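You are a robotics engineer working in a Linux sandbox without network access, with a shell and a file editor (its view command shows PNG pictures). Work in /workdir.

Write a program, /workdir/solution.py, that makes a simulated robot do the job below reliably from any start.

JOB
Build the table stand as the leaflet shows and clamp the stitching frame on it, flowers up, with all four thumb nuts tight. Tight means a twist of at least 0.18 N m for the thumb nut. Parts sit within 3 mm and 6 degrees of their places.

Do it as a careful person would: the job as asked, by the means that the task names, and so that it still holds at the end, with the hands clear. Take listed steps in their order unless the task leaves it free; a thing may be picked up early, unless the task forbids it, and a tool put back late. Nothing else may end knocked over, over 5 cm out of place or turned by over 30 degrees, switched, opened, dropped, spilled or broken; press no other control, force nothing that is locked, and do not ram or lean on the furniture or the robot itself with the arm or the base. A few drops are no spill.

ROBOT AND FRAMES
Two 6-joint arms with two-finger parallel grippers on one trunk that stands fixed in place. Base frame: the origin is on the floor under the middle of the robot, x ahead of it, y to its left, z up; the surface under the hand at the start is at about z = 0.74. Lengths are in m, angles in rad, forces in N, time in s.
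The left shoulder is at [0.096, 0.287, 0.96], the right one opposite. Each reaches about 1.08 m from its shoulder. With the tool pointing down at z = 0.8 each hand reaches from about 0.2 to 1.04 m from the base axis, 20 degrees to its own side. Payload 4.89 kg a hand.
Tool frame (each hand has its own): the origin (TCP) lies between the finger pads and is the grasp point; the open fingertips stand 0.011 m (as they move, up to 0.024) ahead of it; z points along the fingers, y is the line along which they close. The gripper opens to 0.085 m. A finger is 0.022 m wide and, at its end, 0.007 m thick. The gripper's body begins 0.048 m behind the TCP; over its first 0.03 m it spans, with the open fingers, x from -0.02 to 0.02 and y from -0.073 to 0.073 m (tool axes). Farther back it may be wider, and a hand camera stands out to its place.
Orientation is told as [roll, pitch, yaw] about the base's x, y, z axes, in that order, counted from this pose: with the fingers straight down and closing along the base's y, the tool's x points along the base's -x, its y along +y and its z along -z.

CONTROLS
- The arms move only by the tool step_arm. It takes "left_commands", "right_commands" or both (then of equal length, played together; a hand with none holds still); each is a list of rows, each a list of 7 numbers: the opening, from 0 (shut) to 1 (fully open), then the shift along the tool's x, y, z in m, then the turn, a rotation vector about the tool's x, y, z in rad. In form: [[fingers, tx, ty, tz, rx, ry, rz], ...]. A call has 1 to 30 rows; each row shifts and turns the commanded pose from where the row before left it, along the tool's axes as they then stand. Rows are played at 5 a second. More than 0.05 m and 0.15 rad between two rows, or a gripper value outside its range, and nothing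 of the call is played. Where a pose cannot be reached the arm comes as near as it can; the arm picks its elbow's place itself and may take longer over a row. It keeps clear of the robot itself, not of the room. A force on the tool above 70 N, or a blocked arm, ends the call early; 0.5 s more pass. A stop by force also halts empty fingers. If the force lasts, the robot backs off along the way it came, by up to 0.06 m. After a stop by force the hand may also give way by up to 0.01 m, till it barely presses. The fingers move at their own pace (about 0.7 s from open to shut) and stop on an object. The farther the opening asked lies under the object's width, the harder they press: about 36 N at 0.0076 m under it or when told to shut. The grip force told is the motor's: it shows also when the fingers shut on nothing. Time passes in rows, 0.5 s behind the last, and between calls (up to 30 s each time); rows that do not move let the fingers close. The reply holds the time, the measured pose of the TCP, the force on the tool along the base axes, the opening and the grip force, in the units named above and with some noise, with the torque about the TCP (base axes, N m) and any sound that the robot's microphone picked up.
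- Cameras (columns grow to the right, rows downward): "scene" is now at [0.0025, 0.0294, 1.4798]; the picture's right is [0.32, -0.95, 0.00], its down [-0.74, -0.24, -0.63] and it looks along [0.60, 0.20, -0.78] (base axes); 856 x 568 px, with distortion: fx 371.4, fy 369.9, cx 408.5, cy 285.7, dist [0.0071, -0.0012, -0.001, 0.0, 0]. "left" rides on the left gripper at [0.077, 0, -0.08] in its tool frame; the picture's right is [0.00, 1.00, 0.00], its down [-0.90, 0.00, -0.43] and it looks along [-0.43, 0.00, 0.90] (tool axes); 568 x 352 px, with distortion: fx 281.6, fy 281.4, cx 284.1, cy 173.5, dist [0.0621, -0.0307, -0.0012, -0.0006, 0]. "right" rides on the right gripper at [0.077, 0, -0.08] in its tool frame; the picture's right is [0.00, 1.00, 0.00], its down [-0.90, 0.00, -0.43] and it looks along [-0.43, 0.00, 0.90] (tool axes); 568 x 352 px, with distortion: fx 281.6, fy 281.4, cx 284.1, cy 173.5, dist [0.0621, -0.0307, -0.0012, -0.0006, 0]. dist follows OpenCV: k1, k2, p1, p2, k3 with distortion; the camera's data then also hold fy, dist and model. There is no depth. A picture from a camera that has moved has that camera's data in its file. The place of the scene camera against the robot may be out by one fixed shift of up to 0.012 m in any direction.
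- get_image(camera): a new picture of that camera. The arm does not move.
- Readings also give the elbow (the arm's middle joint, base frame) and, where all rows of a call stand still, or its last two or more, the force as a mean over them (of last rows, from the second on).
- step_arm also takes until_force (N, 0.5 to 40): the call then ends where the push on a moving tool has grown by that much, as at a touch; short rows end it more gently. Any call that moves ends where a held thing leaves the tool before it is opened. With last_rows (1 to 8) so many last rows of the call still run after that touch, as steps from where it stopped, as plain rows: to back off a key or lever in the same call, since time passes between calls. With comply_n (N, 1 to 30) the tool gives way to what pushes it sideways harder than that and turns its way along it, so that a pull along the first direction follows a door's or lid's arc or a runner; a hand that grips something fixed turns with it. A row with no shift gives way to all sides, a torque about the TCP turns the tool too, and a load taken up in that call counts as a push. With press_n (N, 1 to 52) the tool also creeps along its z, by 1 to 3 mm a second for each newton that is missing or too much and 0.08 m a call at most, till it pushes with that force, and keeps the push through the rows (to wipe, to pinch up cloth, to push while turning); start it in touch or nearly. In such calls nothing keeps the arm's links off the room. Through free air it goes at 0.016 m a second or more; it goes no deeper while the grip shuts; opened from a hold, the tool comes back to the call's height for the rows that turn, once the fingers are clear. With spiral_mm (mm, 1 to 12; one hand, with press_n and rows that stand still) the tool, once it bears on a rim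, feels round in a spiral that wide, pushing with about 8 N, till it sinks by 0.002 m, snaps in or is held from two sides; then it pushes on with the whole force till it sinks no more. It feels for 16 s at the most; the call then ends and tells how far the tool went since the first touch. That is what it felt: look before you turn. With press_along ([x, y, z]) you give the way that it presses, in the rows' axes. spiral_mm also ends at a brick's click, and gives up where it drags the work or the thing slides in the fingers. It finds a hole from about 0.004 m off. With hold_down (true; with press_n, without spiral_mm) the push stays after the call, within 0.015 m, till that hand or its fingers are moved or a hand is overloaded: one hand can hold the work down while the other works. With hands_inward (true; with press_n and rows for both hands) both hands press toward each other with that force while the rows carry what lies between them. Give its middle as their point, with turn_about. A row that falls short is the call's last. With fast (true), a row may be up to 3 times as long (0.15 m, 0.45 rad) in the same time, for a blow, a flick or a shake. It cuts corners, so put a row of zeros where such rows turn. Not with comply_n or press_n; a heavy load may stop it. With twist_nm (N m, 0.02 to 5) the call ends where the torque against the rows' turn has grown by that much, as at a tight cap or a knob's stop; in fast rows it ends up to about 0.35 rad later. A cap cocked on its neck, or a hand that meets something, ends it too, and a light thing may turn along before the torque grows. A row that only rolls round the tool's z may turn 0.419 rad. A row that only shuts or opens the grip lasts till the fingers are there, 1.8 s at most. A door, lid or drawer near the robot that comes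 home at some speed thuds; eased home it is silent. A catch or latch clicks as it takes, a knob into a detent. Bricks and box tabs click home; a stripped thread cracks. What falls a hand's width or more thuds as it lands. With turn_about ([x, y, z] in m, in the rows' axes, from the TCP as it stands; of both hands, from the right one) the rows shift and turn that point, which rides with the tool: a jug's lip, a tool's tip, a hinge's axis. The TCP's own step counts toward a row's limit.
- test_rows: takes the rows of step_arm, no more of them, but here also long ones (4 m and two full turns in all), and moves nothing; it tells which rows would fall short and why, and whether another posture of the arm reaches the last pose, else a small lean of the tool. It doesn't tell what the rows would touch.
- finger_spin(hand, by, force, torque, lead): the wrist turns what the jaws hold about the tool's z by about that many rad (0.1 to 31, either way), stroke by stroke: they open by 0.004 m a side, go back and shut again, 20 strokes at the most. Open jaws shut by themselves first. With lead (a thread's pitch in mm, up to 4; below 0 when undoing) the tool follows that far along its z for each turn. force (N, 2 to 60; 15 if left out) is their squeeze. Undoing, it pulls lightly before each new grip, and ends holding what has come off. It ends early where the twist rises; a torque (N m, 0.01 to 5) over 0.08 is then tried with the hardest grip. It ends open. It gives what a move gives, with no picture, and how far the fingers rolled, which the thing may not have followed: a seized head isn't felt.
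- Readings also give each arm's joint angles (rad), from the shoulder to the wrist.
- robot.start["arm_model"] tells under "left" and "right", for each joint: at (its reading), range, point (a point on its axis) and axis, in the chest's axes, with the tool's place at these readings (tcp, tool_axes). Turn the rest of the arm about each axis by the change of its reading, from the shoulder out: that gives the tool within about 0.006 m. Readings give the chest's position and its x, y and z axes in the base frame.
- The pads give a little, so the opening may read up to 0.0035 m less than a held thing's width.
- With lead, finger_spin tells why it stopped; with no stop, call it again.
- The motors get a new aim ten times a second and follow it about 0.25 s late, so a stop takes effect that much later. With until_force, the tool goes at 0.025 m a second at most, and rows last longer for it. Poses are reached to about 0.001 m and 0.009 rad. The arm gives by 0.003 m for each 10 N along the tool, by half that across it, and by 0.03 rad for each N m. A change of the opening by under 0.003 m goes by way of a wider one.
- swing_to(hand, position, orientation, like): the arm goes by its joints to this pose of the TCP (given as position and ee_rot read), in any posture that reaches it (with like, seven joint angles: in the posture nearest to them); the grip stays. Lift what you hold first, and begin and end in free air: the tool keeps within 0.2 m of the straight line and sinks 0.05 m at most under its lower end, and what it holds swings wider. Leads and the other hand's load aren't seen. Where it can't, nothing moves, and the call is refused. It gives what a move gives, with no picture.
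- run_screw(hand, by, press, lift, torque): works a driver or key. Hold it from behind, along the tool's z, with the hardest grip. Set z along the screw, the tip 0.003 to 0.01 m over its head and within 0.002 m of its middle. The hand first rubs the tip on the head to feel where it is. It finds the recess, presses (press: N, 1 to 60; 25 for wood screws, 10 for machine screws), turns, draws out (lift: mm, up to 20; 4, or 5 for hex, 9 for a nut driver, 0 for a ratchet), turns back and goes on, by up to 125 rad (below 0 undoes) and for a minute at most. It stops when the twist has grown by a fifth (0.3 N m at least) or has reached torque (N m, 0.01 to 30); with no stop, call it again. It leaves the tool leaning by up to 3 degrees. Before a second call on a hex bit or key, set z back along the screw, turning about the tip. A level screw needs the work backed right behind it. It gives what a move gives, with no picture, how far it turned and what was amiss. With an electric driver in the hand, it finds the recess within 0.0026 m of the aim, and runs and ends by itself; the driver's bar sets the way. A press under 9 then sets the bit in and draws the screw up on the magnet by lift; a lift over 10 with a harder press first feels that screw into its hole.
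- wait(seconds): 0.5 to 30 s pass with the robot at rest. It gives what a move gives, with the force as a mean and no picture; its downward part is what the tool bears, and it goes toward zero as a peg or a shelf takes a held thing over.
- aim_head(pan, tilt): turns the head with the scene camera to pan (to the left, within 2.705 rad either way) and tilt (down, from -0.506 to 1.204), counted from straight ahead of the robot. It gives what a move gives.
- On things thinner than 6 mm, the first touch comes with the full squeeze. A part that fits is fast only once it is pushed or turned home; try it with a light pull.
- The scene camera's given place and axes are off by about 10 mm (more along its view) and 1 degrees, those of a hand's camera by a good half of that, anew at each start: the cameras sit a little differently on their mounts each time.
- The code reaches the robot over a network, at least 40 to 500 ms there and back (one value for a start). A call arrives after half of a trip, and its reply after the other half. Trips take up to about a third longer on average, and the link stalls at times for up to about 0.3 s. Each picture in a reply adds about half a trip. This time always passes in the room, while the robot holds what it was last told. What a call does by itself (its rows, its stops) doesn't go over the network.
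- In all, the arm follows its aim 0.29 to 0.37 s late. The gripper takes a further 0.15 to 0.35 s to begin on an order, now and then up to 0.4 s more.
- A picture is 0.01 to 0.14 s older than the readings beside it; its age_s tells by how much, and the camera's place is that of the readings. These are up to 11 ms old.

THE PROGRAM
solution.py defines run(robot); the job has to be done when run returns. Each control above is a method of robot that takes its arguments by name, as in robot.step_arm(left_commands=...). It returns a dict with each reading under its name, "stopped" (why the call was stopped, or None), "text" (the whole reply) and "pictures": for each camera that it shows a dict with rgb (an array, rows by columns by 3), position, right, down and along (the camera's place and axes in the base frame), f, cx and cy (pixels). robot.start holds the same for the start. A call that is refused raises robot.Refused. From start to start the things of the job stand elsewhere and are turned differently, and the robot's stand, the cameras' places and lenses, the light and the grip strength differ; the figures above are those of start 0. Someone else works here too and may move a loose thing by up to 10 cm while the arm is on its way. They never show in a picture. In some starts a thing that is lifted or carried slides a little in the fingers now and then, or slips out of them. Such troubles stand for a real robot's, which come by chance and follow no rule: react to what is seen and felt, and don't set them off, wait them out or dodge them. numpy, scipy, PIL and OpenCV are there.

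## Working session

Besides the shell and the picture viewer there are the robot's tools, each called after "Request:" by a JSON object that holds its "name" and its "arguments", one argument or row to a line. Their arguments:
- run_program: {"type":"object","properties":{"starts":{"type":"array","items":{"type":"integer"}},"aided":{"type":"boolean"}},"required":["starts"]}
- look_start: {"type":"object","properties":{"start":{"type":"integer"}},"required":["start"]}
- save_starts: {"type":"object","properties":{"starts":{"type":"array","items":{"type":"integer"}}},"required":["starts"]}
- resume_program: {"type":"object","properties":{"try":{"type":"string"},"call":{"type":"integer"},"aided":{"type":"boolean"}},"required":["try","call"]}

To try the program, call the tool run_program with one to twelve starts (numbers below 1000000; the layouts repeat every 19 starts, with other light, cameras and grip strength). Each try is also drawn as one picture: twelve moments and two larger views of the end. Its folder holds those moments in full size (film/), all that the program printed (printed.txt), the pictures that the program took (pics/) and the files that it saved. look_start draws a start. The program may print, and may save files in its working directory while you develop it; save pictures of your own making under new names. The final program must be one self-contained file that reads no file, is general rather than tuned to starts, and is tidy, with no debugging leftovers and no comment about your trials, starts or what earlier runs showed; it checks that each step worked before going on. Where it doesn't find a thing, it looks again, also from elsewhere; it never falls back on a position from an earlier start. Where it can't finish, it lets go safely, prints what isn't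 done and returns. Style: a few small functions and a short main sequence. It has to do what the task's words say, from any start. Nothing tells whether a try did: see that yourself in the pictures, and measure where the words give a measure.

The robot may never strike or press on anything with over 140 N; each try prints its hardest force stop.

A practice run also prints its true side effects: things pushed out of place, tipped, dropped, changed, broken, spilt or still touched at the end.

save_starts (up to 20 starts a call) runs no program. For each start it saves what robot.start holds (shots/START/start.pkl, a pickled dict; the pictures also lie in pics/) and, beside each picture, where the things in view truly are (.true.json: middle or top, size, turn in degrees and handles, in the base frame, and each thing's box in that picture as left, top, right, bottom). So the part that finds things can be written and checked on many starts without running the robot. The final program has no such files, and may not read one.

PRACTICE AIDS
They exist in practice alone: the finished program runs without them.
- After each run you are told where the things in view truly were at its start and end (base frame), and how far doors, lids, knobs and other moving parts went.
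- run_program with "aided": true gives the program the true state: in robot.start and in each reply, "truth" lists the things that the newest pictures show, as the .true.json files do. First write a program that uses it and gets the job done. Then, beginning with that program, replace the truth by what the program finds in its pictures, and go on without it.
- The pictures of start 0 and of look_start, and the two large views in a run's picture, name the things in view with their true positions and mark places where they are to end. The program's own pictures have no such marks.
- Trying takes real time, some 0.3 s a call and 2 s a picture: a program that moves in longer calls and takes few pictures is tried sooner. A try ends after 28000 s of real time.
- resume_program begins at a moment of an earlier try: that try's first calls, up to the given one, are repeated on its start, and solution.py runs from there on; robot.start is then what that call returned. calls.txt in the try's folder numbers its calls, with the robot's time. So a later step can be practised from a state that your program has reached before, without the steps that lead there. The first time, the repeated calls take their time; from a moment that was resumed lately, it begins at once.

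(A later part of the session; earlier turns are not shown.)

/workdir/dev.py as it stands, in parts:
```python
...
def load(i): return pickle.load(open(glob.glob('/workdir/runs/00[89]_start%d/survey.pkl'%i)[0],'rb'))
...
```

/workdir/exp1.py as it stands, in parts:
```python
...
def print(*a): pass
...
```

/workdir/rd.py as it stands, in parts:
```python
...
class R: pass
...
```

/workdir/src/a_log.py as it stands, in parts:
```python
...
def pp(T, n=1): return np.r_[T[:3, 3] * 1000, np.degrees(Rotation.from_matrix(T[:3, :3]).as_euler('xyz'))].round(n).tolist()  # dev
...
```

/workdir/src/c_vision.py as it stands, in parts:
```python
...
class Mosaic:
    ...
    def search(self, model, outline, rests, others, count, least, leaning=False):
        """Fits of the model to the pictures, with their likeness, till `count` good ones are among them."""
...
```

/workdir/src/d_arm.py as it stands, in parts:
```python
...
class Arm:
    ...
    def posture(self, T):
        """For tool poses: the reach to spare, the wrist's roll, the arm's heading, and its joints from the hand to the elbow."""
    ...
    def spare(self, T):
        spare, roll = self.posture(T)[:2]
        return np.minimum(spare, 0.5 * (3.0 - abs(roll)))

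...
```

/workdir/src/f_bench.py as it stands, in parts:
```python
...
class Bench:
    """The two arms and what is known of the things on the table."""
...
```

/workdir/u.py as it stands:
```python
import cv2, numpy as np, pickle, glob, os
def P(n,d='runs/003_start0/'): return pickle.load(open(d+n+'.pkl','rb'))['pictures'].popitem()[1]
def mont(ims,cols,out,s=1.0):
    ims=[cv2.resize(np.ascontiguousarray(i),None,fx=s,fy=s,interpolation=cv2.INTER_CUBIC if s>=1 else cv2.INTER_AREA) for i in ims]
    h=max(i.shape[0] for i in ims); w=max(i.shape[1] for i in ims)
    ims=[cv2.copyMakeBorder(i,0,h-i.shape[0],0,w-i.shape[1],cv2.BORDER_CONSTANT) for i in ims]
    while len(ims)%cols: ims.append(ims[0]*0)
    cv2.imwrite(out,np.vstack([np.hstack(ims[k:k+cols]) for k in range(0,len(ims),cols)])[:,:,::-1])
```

```bash
cd /workdir && cat src/c_vision.py
```

```text
# ---------------------------------------------------------------- seeing

COLOURS = ['clear', 'wood', 'brass', 'white', 'teal', 'red', 'table']
BIT = {colour: 1 << k for k, colour in enumerate(COLOURS)} | {'any': 1, 'hole': 1, 'flower': 32}
MOUNT = pose((0.077, 0, -0.08), (0, np.radians(-25.5), 0)) @ mm(yaw=90)


def tint_of(rgb):
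    return np.log((rgb[..., ::2] + 4) / (rgb[..., 1:2] + 4))


def camera_pose(picture):
    axes = np.array([picture['right'], picture['down'], picture['along']]).T
    return pose(picture['position'], Rotation.from_matrix(axes).as_rotvec())


class Camera:
    """A hand camera: its lens, the correction found for its mount, and the table's tint in it."""

    def __init__(self, picture):
        self.fix, self.tints = np.eye(4), []
        self.K = np.array([[picture['f'], 0, picture['cx']], [0, picture['fy'], picture['cy']], [0, 0, 1]])
        self.size = picture['rgb'].shape[1::-1]
        self.unbend = cv2.initUndistortRectifyMap(self.K, np.array(picture['dist'], float), None, self.K, self.size, cv2.CV_32FC2)[0]
        self.inside = ((self.unbend > 3) & (self.unbend < np.subtract(self.size, 4))).all(2)

    def clear_of_hand(self, width, load):
        pixels = np.stack(np.meshgrid(*(np.arange(1.5, n, 4) for n in self.size), 1), -1)
        mount = MOUNT @ self.fix
        rays = carry(mount, pixels.reshape(-1, 3) @ inv(self.K).T)
        hidden = gripper(round(width * 1000)).entries(mount[:3, 3], rays)[:, 4:].min(1) < 1
        if load:
            hidden |= load.hides(mount[:3, 3], rays)
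        hidden = cv2.dilate(hidden.reshape(pixels.shape[:2]).astype(np.uint8), np.ones((3, 3)))
        return self.inside & (cv2.resize(hidden, self.size, interpolation=cv2.INTER_NEAREST) == 0)

    def learn_tint(self, view):
        """The table is the greenest of the large surfaces."""
        pixels = view.image[::4, ::4].reshape(-1, 3)
        tint = tint_of(pixels[pixels[:, 1] > 60])
        self.tints.append(np.median(tint[tint[:, 0] <= np.percentile(tint[:, 0], 15)], 0))


class View:
    """One picture of a hand camera. The fingers are masked out, and so is the load if it is given."""

    def __init__(self, picture, camera, width, load=None):
        self.camera, self.width, self.load, self.told = camera, width, load, camera_pose(picture)
        self.tool = self.told @ inv(MOUNT)
        self.picture = picture  # dev
        image = cv2.remap(picture['rgb'].astype(np.float32), camera.unbend, None, cv2.INTER_CUBIC, borderMode=cv2.BORDER_REPLICATE)
        self.image = np.maximum(cv2.GaussianBlur(image, (0, 0), 0.6), 0)

    @property
    def T(self):
        return self.told @ self.camera.fix

    def labels(self):
        """One bit a pixel for each of COLOURS."""
        red, blue = np.moveaxis(tint_of(self.image) - np.median(self.camera.tints, 0).astype(np.float32), -1, 0)
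        glare = self.image[..., :2].max(2) > 240
        kinds = [True, (red > 0.13) & (red < 0.85) & (blue < 0.1) | glare, (blue < -0.3) & (red < 0.6) & (red > -0.05) | glare,
                 (red > -0.03) & (red < 0.3) & (blue > 0.02) | glare, red < -0.15, red > 0.65, (abs(red) < 0.1) & (abs(blue) < 0.16)]
        return sum(np.uint8(1 << k) * kind for k, kind in enumerate(kinds)) * self.camera.clear_of_hand(self.width, self.load)

    def project(self, points):
        T = self.T
        local = (points - T[:3, 3]) @ (T[:3, :3] @ self.camera.K.T)
        return (local[:, :2] / np.maximum(local[:, 2:], 1e-3)).astype(np.float32)

    def labels_at(self, points, others=()):
        """The labels where these points show; 0 where they are hidden or outside the picture."""
        if not len(points):
            return np.zeros(0, np.uint8)
        labels = cv2.remap(self.labels, self.project(points)[None], None, cv2.INTER_NEAREST)[0]
        eye = self.T[:3, 3]
        for other in others:
            labels[other.hides(eye, points)] = 0
        return labels

    def in_the_way(self, thing, others):
        """Those of the other things that may hide some of this one."""
        others = [other for other in others if other is not thing]
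        rays = np.array([t.middle - self.T[:3, 3] for t in [thing, *others]])
        size = np.arcsin(np.minimum(np.array([t.shape.radius for t in [thing, *others]]) / norm(rays, axis=1), 1))
        apart = np.arccos(np.clip(unit(rays) @ unit(rays[0]), -1, 1))
        return list(itertools.compress(others, (apart < size + size[0])[1:]))

    def shown(self, thing, others):
        """Indices of the thing's edge points that should show in this picture."""
        i = thing.shape.edges_from(thing.own(self.T[:3, 3]))
        return i[self.labels_at(carry(thing.T, thing.shape.points[i]), self.in_the_way(thing, others)) > 0]

    def match(self, thing, i, reach):
        """For these edge points: place, pixels per metre across the edge, offset and strength of the nearest edge."""
        points, along = carry(thing.T, thing.shape.points[i]), thing.shape.tangents[i] @ thing.T[:3, :3].T
        across = unit(np.cross(points - self.T[:3, 3], along))
        pixels = self.project(points)
        step, run = self.project(points + across * 1e-3) - pixels, unit(self.project(points + along * 1e-3) - pixels)
        normal = run[:, ::-1] * np.float32([1, -1])
        offsets = np.arange(-reach - 1, reach + 1.1, 0.5, dtype=np.float32)
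        line = pixels[:, None] + offsets[:, None] * normal[:, None]
        a, b, c = (cv2.remap(self.image, line + k * run[:, None], None, cv2.INTER_LINEAR, borderMode=cv2.BORDER_REPLICATE)
                   for k in (-1, 0, 1))
        profile = (a + b + c) / 3
        slope = norm(profile[:, 2:] - profile[:, :-2], axis=2)
        before, here, after, offsets = slope[:, :-2], slope[:, 1:-1], slope[:, 2:], offsets[2:-2]
        peak = (here >= after) & (here > before) & (here > norm(a - c, axis=2)[:, 2:-2])
        k = np.arange(len(i)), np.argmax(peak * np.sqrt(here) * np.exp(-(offsets / reach) ** 2), 1)
        offset = offsets[k[1]] + 0.25 * (before[k] - after[k]) / np.minimum(before[k] - 2 * here[k] + after[k], -1e-6)
        scale = 1e3 * (step * normal).sum(1, keepdims=True)
        return points, across * scale, np.where(peak[k], offset, 0), peak[k] * np.clip((here[k] - 2) / 10, 0, 1)

    def colours_agree(self, thing, others):
        """For each inner point of the thing that shows, whether it has its colour; holes have to be dark, flowers count more."""
        points, wanted = carry(thing.T, thing.shape.inner), thing.shape.colours_from(thing.own(self.T[:3, 3]))
        labels = self.labels_at(points, [o for o in self.in_the_way(thing, others) if o.gaps(points).min() > 0])
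        agree, holes = labels & [BIT[colour] for colour in wanted] > 0, wanted == 'hole'
        if holes.any() and not holes.all():
            light = cv2.remap(self.image, self.project(points)[None], None, cv2.INTER_LINEAR)[0].sum(1)
            agree[holes] = light[holes] < 0.85 * np.median(light[~holes])
        return np.repeat(agree, (labels > 0) * np.where(wanted == 'flower', 4, 1))


FLAT = (0.02, 0.02, 0, 0, 0, 0.3)
FREE = (0.02, 0.02, 0.004, 0.1, 0.1, 0.3)
LEANING = (0.02, 0.02, 0.01, 0.15, 0.15, 0.3)
LIKELY, SURE = 0.45, 0.68


def fit(thing, views, spread=FLAT, others=(), reaches=(6, 4, 3, 2, 2), frame=None, camera=None):
    """Move the thing till its edges lie on those in the pictures; `spread` says how freely along and about
    the axes of `frame`. With a camera, its correction is found too."""
    frame = pose(thing.middle) if frame is None else frame
    spread = np.r_[spread, np.repeat([0.01, 0.02], 3) * (camera is not None)]
    start, fix, x = inv(frame) @ thing.T, camera and camera.fix, np.zeros(12)
    for n, reach in enumerate(reaches):
        if n % 3 == 0:
            shown = [(view, i) for view in views if len(i := view.shown(thing, others))]
        if not shown:
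            break
        rows = []
        for view, i in shown:
            points, across, offset, strength = view.match(thing, i, reach)
            levers = [np.c_[across @ T[:3, :3], np.cross(points - T[:3, 3], across) @ T[:3, :3]] for T in (frame, view.T)]
            rows.append(np.c_[levers[0], -levers[1], offset, strength])
        rows = np.concatenate(rows)
        J, offset, step = rows[:, :12] * spread, rows[:, 12], np.zeros(12)
        for width in (1.0, 0.6, 0.4, 0.3, 0.25):
            weight = rows[:, 13] / (1 + ((offset - J @ step) / (reach * width)) ** 2)
            step = np.linalg.solve(J.T @ (weight[:, None] * J) + np.eye(12), J.T @ (weight * offset) - x)
        x += step
        thing.move_to(frame @ pose(*np.split((x * spread)[:6], 2)) @ start)
        if camera:
            camera.fix = fix @ pose(*np.split((x * spread)[6:], 2))
    return thing


def likeness(thing, views, others=()):
    """From 0 to 1, how well the pictures show the thing there: its edges, weighed by its colours."""
    edges, colours = [], []
    for view in views:
        i = view.shown(thing, others)
        if len(i):
            _, _, offset, strength = view.match(thing, i, 2)
            edges += list(np.minimum(2 * strength, 1) * np.exp(-(offset / 1.5) ** 2))
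            colours += list(view.colours_agree(thing, others))
    return float(sum(edges) / (len(edges) + 6) * (0.2 + 0.8 * (sum(colours) + 0.5) / (len(colours) + 1)))


def best_fit(thing, starts, views, spread, others=(), frame=None, reaches=(10, 6, 4, 3, 2, 2)):
    """The likeness and the pose of the best of the fits from these starting poses."""
    fits = [fit(Thing(thing.kind, T, thing.shape), views, spread, others, reaches, frame) for T in starts]
    return best((likeness(seen, views, others), seen.T) for seen in fits)


def best_views(thing, views, others, count=5):
    """The nearest of the pictures that show much of the thing."""
    points = carry(thing.T, thing.shape.skin[::max(1, len(thing.shape.skin) // 30)]) + 0.002 * UP
    worth = [(view.labels_at(points, view.in_the_way(thing, others)) > 0).mean() / norm(view.T[:3, 3] - thing.middle)
             for view in views]
    return [views[k] for k in np.argsort(worth)[::-1][:count] if worth[k] > 0.25 * max(worth)]


class Mosaic:
    """Pictures laid over each other on level planes, to look for a shape at every place and turn."""
    CELL, WAYS = 0.002, 8

    def __init__(self, views, low, high):
        self.views, self.low, self.planes = views, np.array(low), {}
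        self.size = np.ceil((high - self.low) / self.CELL).astype(int)

    def flatten(self, view, z):
        """The window of cells that a picture shows on a plane, and there its edge directions and labels."""
        T, K = view.T, view.camera.K
        rays = np.c_[rect(*view.camera.size) + K[:2, 2], np.ones(4)] @ (T[:3, :3] @ inv(K)).T
        ends = np.clip(rays[:, :2] / np.maximum(-rays[:, 2:], 1e-3), -1.1, 1.1) * (T[2, 3] - z) + T[:2, 3]
        low, high = np.clip((np.array([ends.min(0), ends.max(0)]) - self.low) / self.CELL, 0, self.size).astype(int)
        if (high - low).min() < 3:
            return np.s_[:0, :0], 0, 0
        cells = np.c_[[0, self.CELL, 0], [self.CELL, 0, 0], [*self.low + low * self.CELL, z] - T[:3, 3]]
        rgb, labels = (cv2.warpPerspective(image, K @ T[:3, :3].T @ cells, (high - low)[::-1], flags=how | cv2.WARP_INVERSE_MAP)
                       for image, how in ((view.image, cv2.INTER_LINEAR), (view.labels, cv2.INTER_NEAREST)))
        gx, gy = (cv2.Sobel(rgb, -1, *d, scale=1 / 8) for d in ((0, 1), (1, 0)))
        xx, yy, xy = (product @ np.ones(3, np.float32) for product in (gx * gx, gy * gy, gx * gy))
        return np.s_[low[0]:high[0], low[1]:high[1]], np.array([xx - yy, 2 * xy]) / (xx + yy + 60) * (labels > 0), labels

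    def plane(self, z):
        """Maps (0 to 255) of edges in each direction and of each colour at this height."""
        if z not in self.planes:
            turns, votes = np.zeros((2, *self.size), np.float32), np.zeros((len(COLOURS), *self.size), np.uint8)
            for view in self.views:
                window, edges, labels = self.flatten(view, z)
                turns[:, *window] += edges
                for k in range(len(COLOURS)):
                    votes[k][window] += (labels >> k) & 1
            share = 255 / (votes[0] + np.float32(0.3))
            ways, blunt = np.arange(self.WAYS, dtype=np.float32) * 2 * np.pi / self.WAYS, 0.3 * np.hypot(*turns)
            edges = [np.maximum(0, turns[0] * np.cos(a) + turns[1] * np.sin(a) - blunt) / 0.7 for a in ways]
            self.planes[z] = {name: (share * m).astype(np.uint8) for name, m in [*enumerate(edges), *zip(COLOURS, votes)]}
        return self.planes[z]

    def right_edge(self):
        """The y at which the table ends."""
        return self.low[1] + self.CELL * np.argmax((self.plane(TABLE)['table'] > 80).sum(0) > 50)

    def bare_spots(self):
        """The middles of the widest bare places of the table."""
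        room, spots = cv2.distanceTransform((self.plane(TABLE)['table'] > 80).astype(np.uint8), cv2.DIST_L2, 5) * self.CELL, []
        while room.max() > 0.03:
            peak = np.unravel_index(room.argmax(), room.shape)
            spots.append(self.low + np.multiply(peak, self.CELL))
            cv2.circle(room, (int(peak[1]), int(peak[0])), 45, 0, -1)
        return spots

    def can_lie(self, thing, others):
        """Whether the thing is clear of the others, and borne by one of them or by this table rather than the next one."""
        low, high = np.maximum((np.array([thing.low[:2] - 0.04, thing.high[:2] + 0.04]) - self.low) / self.CELL, 0).astype(int)
        table = self.plane(TABLE)['table'][low[0]:high[0], low[1]:high[1]] > 80
        under = thing.skin[thing.skin[:, 2] < thing.low[2] + 0.004] - 0.006 * UP
        borne = thing.low[2] < TABLE + 0.012 and table.sum() > 50 or any(other.gap_from(under, 0.01) < 0.003 for other in others)
        return borne and thing.low[2] > TABLE - 0.008 and not any(thing.overlaps(other) for other in others)

    def guesses(self, shape, rest, others=(), turns=2 * np.pi, slack=0):
        """Poses of the shape, resting as given and clear of the other things, the likeliest first."""
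        above = Thing('', rest, shape).own(rest[:3, 3] + (1e-4, 2e-4, 50))
        i = shape.edges_from(above)
        i, colours = i[np.unique(np.linspace(0, len(i) - 1, 90).astype(int))], shape.colours_from(above)
        inner = np.isin(colours, COLOURS)
        points, along = carry(rest, np.r_[shape.points[i], shape.inner[inner]]), shape.tangents[i] @ rest[:3, :3].T
        heights, reach = np.round(points[:, 2] / 0.006) * 0.006, norm(points[:, :2], axis=1).max()
        stride = 1 + (reach > 0.06)
        cell, best = stride * self.CELL, np.zeros(self.size // stride, np.float32)
        pad, turn = int(reach / cell) + 2, np.zeros_like(best)

        @functools.lru_cache(None)
        def layer(z, name):
            grown = cv2.dilate(self.plane(z)[name], np.ones((2 * (stride + slack) - 1,) * 2))
            return np.pad(grown[::stride, ::stride], pad).astype(np.uint16)

        def mean(cells, heights, names):
            total = np.zeros(best.shape, np.uint16)
            for (x, y), z, name in zip(cells, heights, names):
                total += layer(z, name)[x:x + best.shape[0], y:y + best.shape[1]]
            return total * np.float32(1 / 255 / max(len(names), 1))

        for yaw in np.arange(0, turns, 1.5 * cell / reach):
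            cells = np.round(carry(pose(turn=UP * yaw), points)[:, :2] / cell).astype(int) + pad
            ways = np.round((np.arctan2(along[:, 1], along[:, 0]) + yaw + np.pi / 2) * self.WAYS / np.pi).astype(int) % self.WAYS
            score = mean(cells, heights, ways)
            for colour in set(colours[inner]):
                k = len(i) + np.flatnonzero(colours[inner] == colour)
                score *= 0.1 + np.minimum(1.6 * mean(cells[k], heights[k], [colour] * len(k)), 1)
            turn[score > best] = yaw
            best = np.maximum(best, score)
        peaks = np.argwhere((best == cv2.dilate(best, np.ones((7, 7)))) & (best > 0.03))
        peaks = peaks[np.argsort(-best[*peaks.T])[:300]]
        things = (Thing('', pose((*self.low + peak * cell, 0), UP * turn[*peak]) @ rest, shape) for peak in peaks)
        return (thing.T for thing in things if self.can_lie(thing, others))

    def search(self, model, outline, rests, others, count, least, leaning=False):
        """Fits of the model to the pictures, with their likeness, till `count` good ones are among them."""
        spins = [model.kind in ROUND and lean_of(rest) < 0.1 for rest in rests]
        guesses = [self.guesses(outline, rest, others, 1e-3 if spin else 2 * np.pi) for rest, spin in zip(rests, spins)]
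        spread, reaches = LEANING if leaning else FLAT, (12, 8, 6, 4, 3, 2)[1 if leaning else 3 * (outline is model.shape):]
        found = []
        for rank in range(2 if leaning else count + 2 + (count + 8) // len(rests)):
            for T, spin in zip((next(guess, None) for guess in guesses), spins):
                if T is not None:
                    middle = pose(Thing('', T, outline).middle)
                    views = best_views(Thing('', T, model.shape), self.views, others, 5 - leaning)
                    for half_turn in (0, np.pi)[:2 - spin]:
                        thing = Thing(model.kind, middle @ pose(turn=UP * half_turn) @ inv(middle) @ T, model.shape)
                        fit(thing, views, spread, others, reaches)
                        if not leaning or self.can_lie(thing, others):
                            found.append((likeness(thing, views, others) / (1 + 0.06 * leaning), thing))
            if rank > count - 2 * leaning and len(distinct(found, min(least + 0.12, SURE))) >= count:
                break
        log('  search', model.kind, len(rests), rank, [(round(s, 2), pp(t.T, 0)) for s, t in distinct(found, 0.3)[:count + 1]])
        return found


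def distinct(found, least):
    """Of fits with their likeness, the good ones that do not overlap a better one, the best first."""
    kept = []
    for score, thing in sorted(found, key=lambda pair: -pair[0]):
        if score > least and not any(thing.overlaps(other) for _, other in kept):
            kept.append((score, thing))
    return kept
```

```bash
cd /workdir && cat solution.py | tail -60; cat dev.py rd.py; python - <<'E'
import pickle,collections,re
for s in (0,1):
    side,d=pickle.load(open(f'runs/025_start{s}/probe.pkl','rb'))
    print(side,len(d))
    c=collections.Counter()
    for p,t in d:
        for m in re.findall(r'row \d+: ([^;)]*)',t): c[re.sub(r'[\d.]+','N',m)[:110]]+=1
    for k,v in c.most_common(): print(v,k)
    for p,t in d[:8]: print(len(p),t[:600])
E
```

```text
    for kind, places in STEPS:
        step, bench.begun[kind] = fasten if kind == 'thumb nut' else mount, places
        for place in sorted(places, key=lambda T: -norm((bench.board.T @ T)[:3, 3] - bench.arms[0].foot)):
            if RESUME and bench.mounted(kind, place): left.remove(kind); continue  # dev
            dev_save(bench, kind)  # dev
            if kind in (STOP_AT, DEV.get('stop')): raise Setback('stop')  # dev
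            keep_trying(lambda: step(bench, kind, place), lambda: recover(bench), 6)
            left.remove(kind)
    dev_save(bench, kind)  # dev
    dev_end(bench)  # dev


def inspect(bench):
    """The parts that pictures from all sides do not show in their places."""
    views = bench.circle(bench.arms[0], bench.board.middle + 0.07 * UP)
    bench.shift(bench.board, bench.sight(bench.board, views)[1])
    parts = [(part, bench.shows(part, views)) for part in bench.known() if part.on is bench.board]
    return [part.kind for part, near in parts if near and not any(is_seen_sitting(bench, part, [view]) for view in near)]


def withdraw(bench):
    """Put back what is held, and take both hands clear."""
    with contextlib.suppress(Setback):
        bench.arm.settle()
        if bench.held:
            bench.arm.move(shifted(bench.arm.aim, UP * 0.045), step=0.01)
            set_down(bench, bench.held.T)
        draw_back(bench.arm, min(float(bench.arm.width) + 0.008, 0.085))
    with contextlib.suppress(Setback):
        bench.use(None)


def run(robot):
    robot = dev_start(robot)  # dev
    bench = Bench(robot)
    left = [kind for kind, places in STEPS for _ in places]
    try:
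        build(bench, left)
        left = inspect(bench)
    except Setback as setback:
        print('stopped:', setback)
    withdraw(bench)
    print('not done: ' + ', '.join(left) if left else 'the stand is built and the frame is clamped')

def run(robot):
    b = Bench(robot); n = int(os.getcwd().split('start')[-1]); rng = np.random.default_rng(n); arm = b.arms[n % 2]; out = []
    b.arms[1 - n % 2].move(b.arms[1 - n % 2].park); arm.move(pose((0.55, 0.15 * arm.sign, 1.05)) @ DOWN)
    pics = []
    if n < 2:
        for pan, tilt in ((0, 1.2), (1.2, 1.0), (-1.2, 1.0)):
            robot.aim_head(pan=pan, tilt=tilt); robot.get_image(camera='scene')
    while len(out) < 350:
        T = pose(rng.uniform((.33, -.4, .75), (.6, .7, .95)), level(rng.uniform(0, 7)) * rng.uniform(.3, 1.16)) @ pose(turn=UP * rng.uniform(0, 7)) @ DOWN
        if arm.spare(T) < -0.03 or arm.posture(T)[3][:4, 0].min() > .3: continue
        poses = arm.between(arm.aim, T, .04)
        if len(poses) > 30: continue
        rows = []; aim = arm.aim
        for S in poses: step, aim = inv(aim) @ S, S; rows.append(np.round([.5, *step[:3, 3], *turn_of(step)], 7).tolist())
        r = robot.test_rows(**{arm.side + '_commands': rows}); out.append((poses, r['text']))
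    pickle.dump((arm.side, out), open('probe.pkl', 'wb')); print(out[0][1][:300])
import glob,pickle,json,time,sys,os
for f in sorted(glob.glob('/workdir/src/[a-%s]_*.py'%os.environ.get('UPTO','z'))): exec(compile(open(f).read(),f,'exec'))
from u import mont
np.set_printoptions(precision=2,suppress=True,linewidth=200)
def load(i): return pickle.load(open(glob.glob('/workdir/runs/00[89]_start%d/survey.pkl'%i)[0],'rb'))
def truth(i):
    out={}
    for f in glob.glob('/workdir/shots/%d/pics/*.true.json'%i):
        for t in json.load(open(f))['things']: out[t['name'],tuple(t['centre'])]=t
    return list(out.values())
def draw(v,things,others=()):
    im=cv2.resize(np.clip(v.image,0,255).astype('uint8'),None,fx=2,fy=2,interpolation=cv2.INTER_CUBIC)
    for t in things:
        X=carry(t.T,t.shape.points[v.shown(t,[o for o in others if o is not t])])
        for p in v.project(X)*2+.5: cv2.circle(im,(int(round(p[0])),int(round(p[1]))),1,(255,0,255),-1)
    return im
def crop(v,t,others=(),size=280,pad=12):
    im=draw(v,[t],others); uv=v.project(carry(t.T,t.shape.corners))*2; c=(uv.min(0)+uv.max(0))/2; r=min(np.ptp(uv,axis=0).max()/2+pad*2,600)
    return cv2.warpAffine(im,np.array([[size/2/r,0,size/2-c[0]*size/2/r],[0,size/2/r,size/2-c[1]*size/2/r]]),(size,size),flags=cv2.INTER_LINEAR)
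from dev import *
import dev
class R: pass
def bench_at(run,call=None):
    r=R(); r.start=pickle.load(open(run+'/st/start.pkl','rb')); b=Bench(r)
    fs=sorted(glob.glob(run+'/st/[0-9]*.pkl')); f=[f for f in fs if call is None or int(f[-8:-4])<=call][-1]; dev_restore(b,f); return b
def view_of(b,run,n):
    p,w=pickle.load(open(run+'/st/p%03d.pkl'%n,'rb'))
    side=min(b.arms,key=lambda a:abs(a.camera.K[0,0]-p['f'])+abs(a.camera.K[0,2]-p['cx'])+(0 if p.get('name',a.side)==a.side else 9)) if 'side' not in p else b.arms[p['side']!='left']
    return View(p,side.camera,w)
left 350
17 the arm would meet the other arm
16 the arm would meet the robot's body
23 every row is in reach
12 every row is in reach
17 every row is in reach
14 every row is in reach
10 every row is in reach
18 every row is in reach
14 every row is in reach
15 every row is in reach
right 350
53 the arm would meet the other arm
8 the arm would meet the robot's body
1 joint N at its end (N is at the shoulder
18 right hand would fall short: row 17, 18 (row 17: the arm would meet the other arm; short by 0.016 m and 0.017 rad; no clear posture reaches the last pose from here; it does with the tool turned by [0.279, 0.367, 0.227] rad about the base axes)
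30 right hand would fall short: row 29, 30 (row 29: the arm would meet the other arm; short by 0.008 m and 0.052 rad; no clear posture reaches the last pose from here; it does with the tool turned by [0.192, -0.07, 0.175] rad about the base axes)
17 every row is in reach
10 every row is in reach
7 every row is in reach
12 every row is in reach
9 every row is in reach
19 every row is in reach
```

```bash
cd /workdir && export OMP_NUM_THREADS=1 OPENBLAS_NUM_THREADS=1 && cat > t30.py <<'E'
from rd import *
import re
data=[]
for s in (0,1):
    run=f'runs/025_start{s}'
    r=R(); r.start=pickle.load(open('shots/%d/start.pkl'%s,'rb')); b=Bench(r)
    side,d=pickle.load(open(run+'/probe.pkl','rb'))
    arm=b.arms[side!='left']; other=b.arms[side=='left']
    print(side,arm.foot,other.posture(other.park)[3].round(3).tolist(), r.start['arm_model'][side]['point'], r.start['chest position'])
    for p,t in d:
        m=re.search(r'row (\d+): ([^;)]*)',t)
        p=np.array(p)
        k=int(m[1])-1 if m else len(p)
        why=m[2] if m else ''
        data.append((side,p,k,why))
        if m and 'body' in why:
            J=arm.posture(p[k])[3]; print('body',side,k,len(p),pp(p[k],0),'spare',arm.spare(p[k]).round(3),(J*1000).round().astype(int).tolist())
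pickle.dump(data,open('v/probe.pkl','wb'))
E
python t30.py; ls runs/025_start0/pics
```

```text
left [0.06 0.42 0.96] [[0.36, -0.66, 1.252], [0.36, -0.66, 1.342], [0.298, -0.557, 1.322], [0.194, -0.643, 1.322], [-0.007, -0.309, 1.365]] [[0.06, 0.42, 0.0], [0.0964, 0.2869, 0.0], [0.0964, 0.2869, 0.0], [0.1321, 0.4324, 0.4187], [0.4818, 0.528, 0.2697], [0.5153, 0.4055, 0.2697], [0.6117, 0.4318, 0.1697]] [-0.0001, -0.0001, 0.9601]
body left 12 13 [531.0, 537.0, 778.0, -150.0, 52.0, -131.0] spare 0.03 [[389, 506, 870], [315, 490, 918], [279, 444, 811], [196, 549, 827], [325, 673, 1176]]
body left 12 14 [381.0, -163.0, 774.0, -139.0, 51.0, -126.0] spare 0.048 [[231, -179, 857], [153, -187, 900], [129, -88, 835], [259, -52, 844], [196, 97, 1201]]
body left 11 12 [405.0, 170.0, 774.0, 162.0, 63.0, -169.0] spare 0.037 [[272, 91, 849], [202, 50, 889], [143, 138, 829], [252, 217, 838], [288, 180, 1226]]
body left 16 17 [333.0, 52.0, 795.0, 140.0, 47.0, 100.0] spare 0.028 [[208, 128, 885], [142, 167, 932], [109, 200, 819], [204, 294, 836], [329, 186, 1192]]
body left 27 29 [359.0, 339.0, 814.0, -138.0, -47.0, 17.0] spare 0.025 [[302, 202, 901], [272, 131, 946], [175, 203, 958], [257, 311, 954], [220, 332, 1344]]
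body left 28 29 [483.0, -82.0, 807.0, -169.0, -66.0, 26.0] spare 0.027 [[360, -179, 877], [295, -230, 914], [246, -120, 932], [370, -64, 927], [236, 144, 1231]]
body left 27 30 [369.0, -237.0, 776.0, 134.0, -27.0, 39.0] spare 0.162 [[249, -176, 883], [186, -143, 939], [162, -76, 841], [288, -27, 855], [215, 115, 1213]]
body left 21 22 [484.0, 612.0, 760.0, 135.0, -26.0, 81.0] spare 0.007 [[356, 576, 869], [289, 557, 926], [257, 485, 834], [150, 568, 847], [245, 722, 1195]]
body left 21 22 [379.0, -14.0, 790.0, -127.0, -28.0, -94.0] spare 0.118 [[246, 45, 882], [176, 75, 930], [146, 120, 821], [254, 200, 838], [278, 172, 1228]]
body left 22 23 [454.0, -113.0, 776.0, -115.0, 3.0, -73.0] spare 0.033 [[305, -161, 848], [227, -186, 886], [191, -85, 829], [316, -35, 837], [235, 110, 1192]]
body left 21 22 [520.0, 337.0, 807.0, -121.0, -20.0, -91.0] spare 0.001 [[373, 371, 890], [296, 389, 933], [251, 358, 825], [208, 485, 841], [396, 567, 1175]]
body left 12 17 [434.0, 548.0, 955.0, 142.0, 36.0, 124.0] spare -0.048 [[301, 555, 1065], [232, 559, 1122], [211, 450, 1072], [90, 510, 1079], [-4, 228, 1334]]
body left 13 14 [372.0, 421.0, 870.0, -135.0, -12.0, -132.0] spare -0.025 [[297, 521, 988], [259, 574, 1050], [225, 464, 1093], [109, 534, 1083], [-3, 274, 1354]]
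body left 11 12 [463.0, 247.0, 814.0, -136.0, 38.0, -133.0] spare -0.023 [[323, 272, 911], [250, 285, 962], [198, 284, 852], [211, 417, 869], [403, 414, 1210]]
body left 9 10 [426.0, -8.0, 872.0, 150.0, 56.0, 174.0] spare 0.038 [[293, -80, 954], [224, -118, 997], [175, -9, 973], [299, 46, 975], [190, 217, 1310]]
body left 21 24 [395.0, 116.0, 790.0, -130.0, -36.0, -94.0] spare 0.007 [[268, 190, 880], [202, 229, 928], [157, 242, 815], [213, 365, 832], [411, 293, 1162]]
right [ 0.06 -0.42  0.96] [[0.36, 0.66, 1.252], [0.36, 0.66, 1.342], [0.298, 0.557, 1.322], [0.194, 0.643, 1.322], [-0.007, 0.309, 1.365]] [[0.06, -0.42, 0.0], [0.0757, -0.2829, 0.0], [0.0757, -0.2829, 0.0], [0.1248, -0.4203, 0.4201], [0.5012, -0.4633, 0.3197], [0.5156, -0.3371, 0.3197], [0.615, -0.3485, 0.2197]] [0.0001, -0.0, 0.96]
body right 15 16 [353.0, 73.0, 802.0, 124.0, 34.0, 110.0] spare 0.057 [[200, 74, 881], [120, 74, 922], [99, -12, 839], [227, -53, 851], [194, -125, 1235]]
body right 28 30 [460.0, -164.0, 812.0, 153.0, -59.0, 43.0] spare 0.033 [[311, -196, 891], [232, -212, 932], [198, -228, 817], [252, -351, 835], [392, -300, 1197]]
body right 10 12 [471.0, -63.0, 792.0, -157.0, 56.0, 172.0] spare 0.045 [[351, 22, 881], [288, 66, 928], [224, -32, 896], [337, -106, 900], [252, -202, 1270]]
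body right 21 24 [353.0, -27.0, 795.0, 132.0, -35.0, 91.0] spare 0.06 [[226, -94, 889], [160, -129, 939], [126, -169, 829], [227, -257, 845], [298, -188, 1225]]
body right 9 11 [406.0, -169.0, 836.0, -130.0, 39.0, -169.0] spare 0.041 [[312, -54, 922], [262, 7, 967], [191, -91, 980], [301, -170, 976], [196, -279, 1337]]
body right 11 12 [371.0, 186.0, 800.0, 148.0, 52.0, -174.0] spare 0.235 [[265, 85, 891], [210, 32, 938], [186, -9, 826], [301, -77, 843], [251, -148, 1225]]
body right 12 13 [373.0, -280.0, 900.0, -154.0, 56.0, 160.0] spare 0.031 [[279, -165, 986], [229, -105, 1031], [144, -190, 1012], [241, -285, 1013], [124, -372, 1377]]
body right 10 11 [420.0, -45.0, 752.0, -147.0, 51.0, -146.0] spare 0.09 [[275, -31, 843], [199, -23, 891], [159, -93, 800], [271, -168, 813], [283, -154, 1205]]
000_left.json
000_left.png
000_right.json
000_right.png
000_scene.json
000_scene.png
005_scene.json
005_scene.png
007_scene.json
007_scene.png
009_scene.json
009_scene.png
```

```bash
cd /workdir && python - <<'E'
from PIL import Image
ims=[Image.open(f'runs/025_start0/pics/00{k}_scene.png') for k in (5,7,9)]+[Image.open('runs/025_start1/pics/005_scene.png')]
W=Image.new('RGB',(856*2,568*2))
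for i,im in enumerate(ims): W.paste(im,(856*(i%2),568*(i//2)))
W.save('v/body.png')
E
```

```text
(no output)
```

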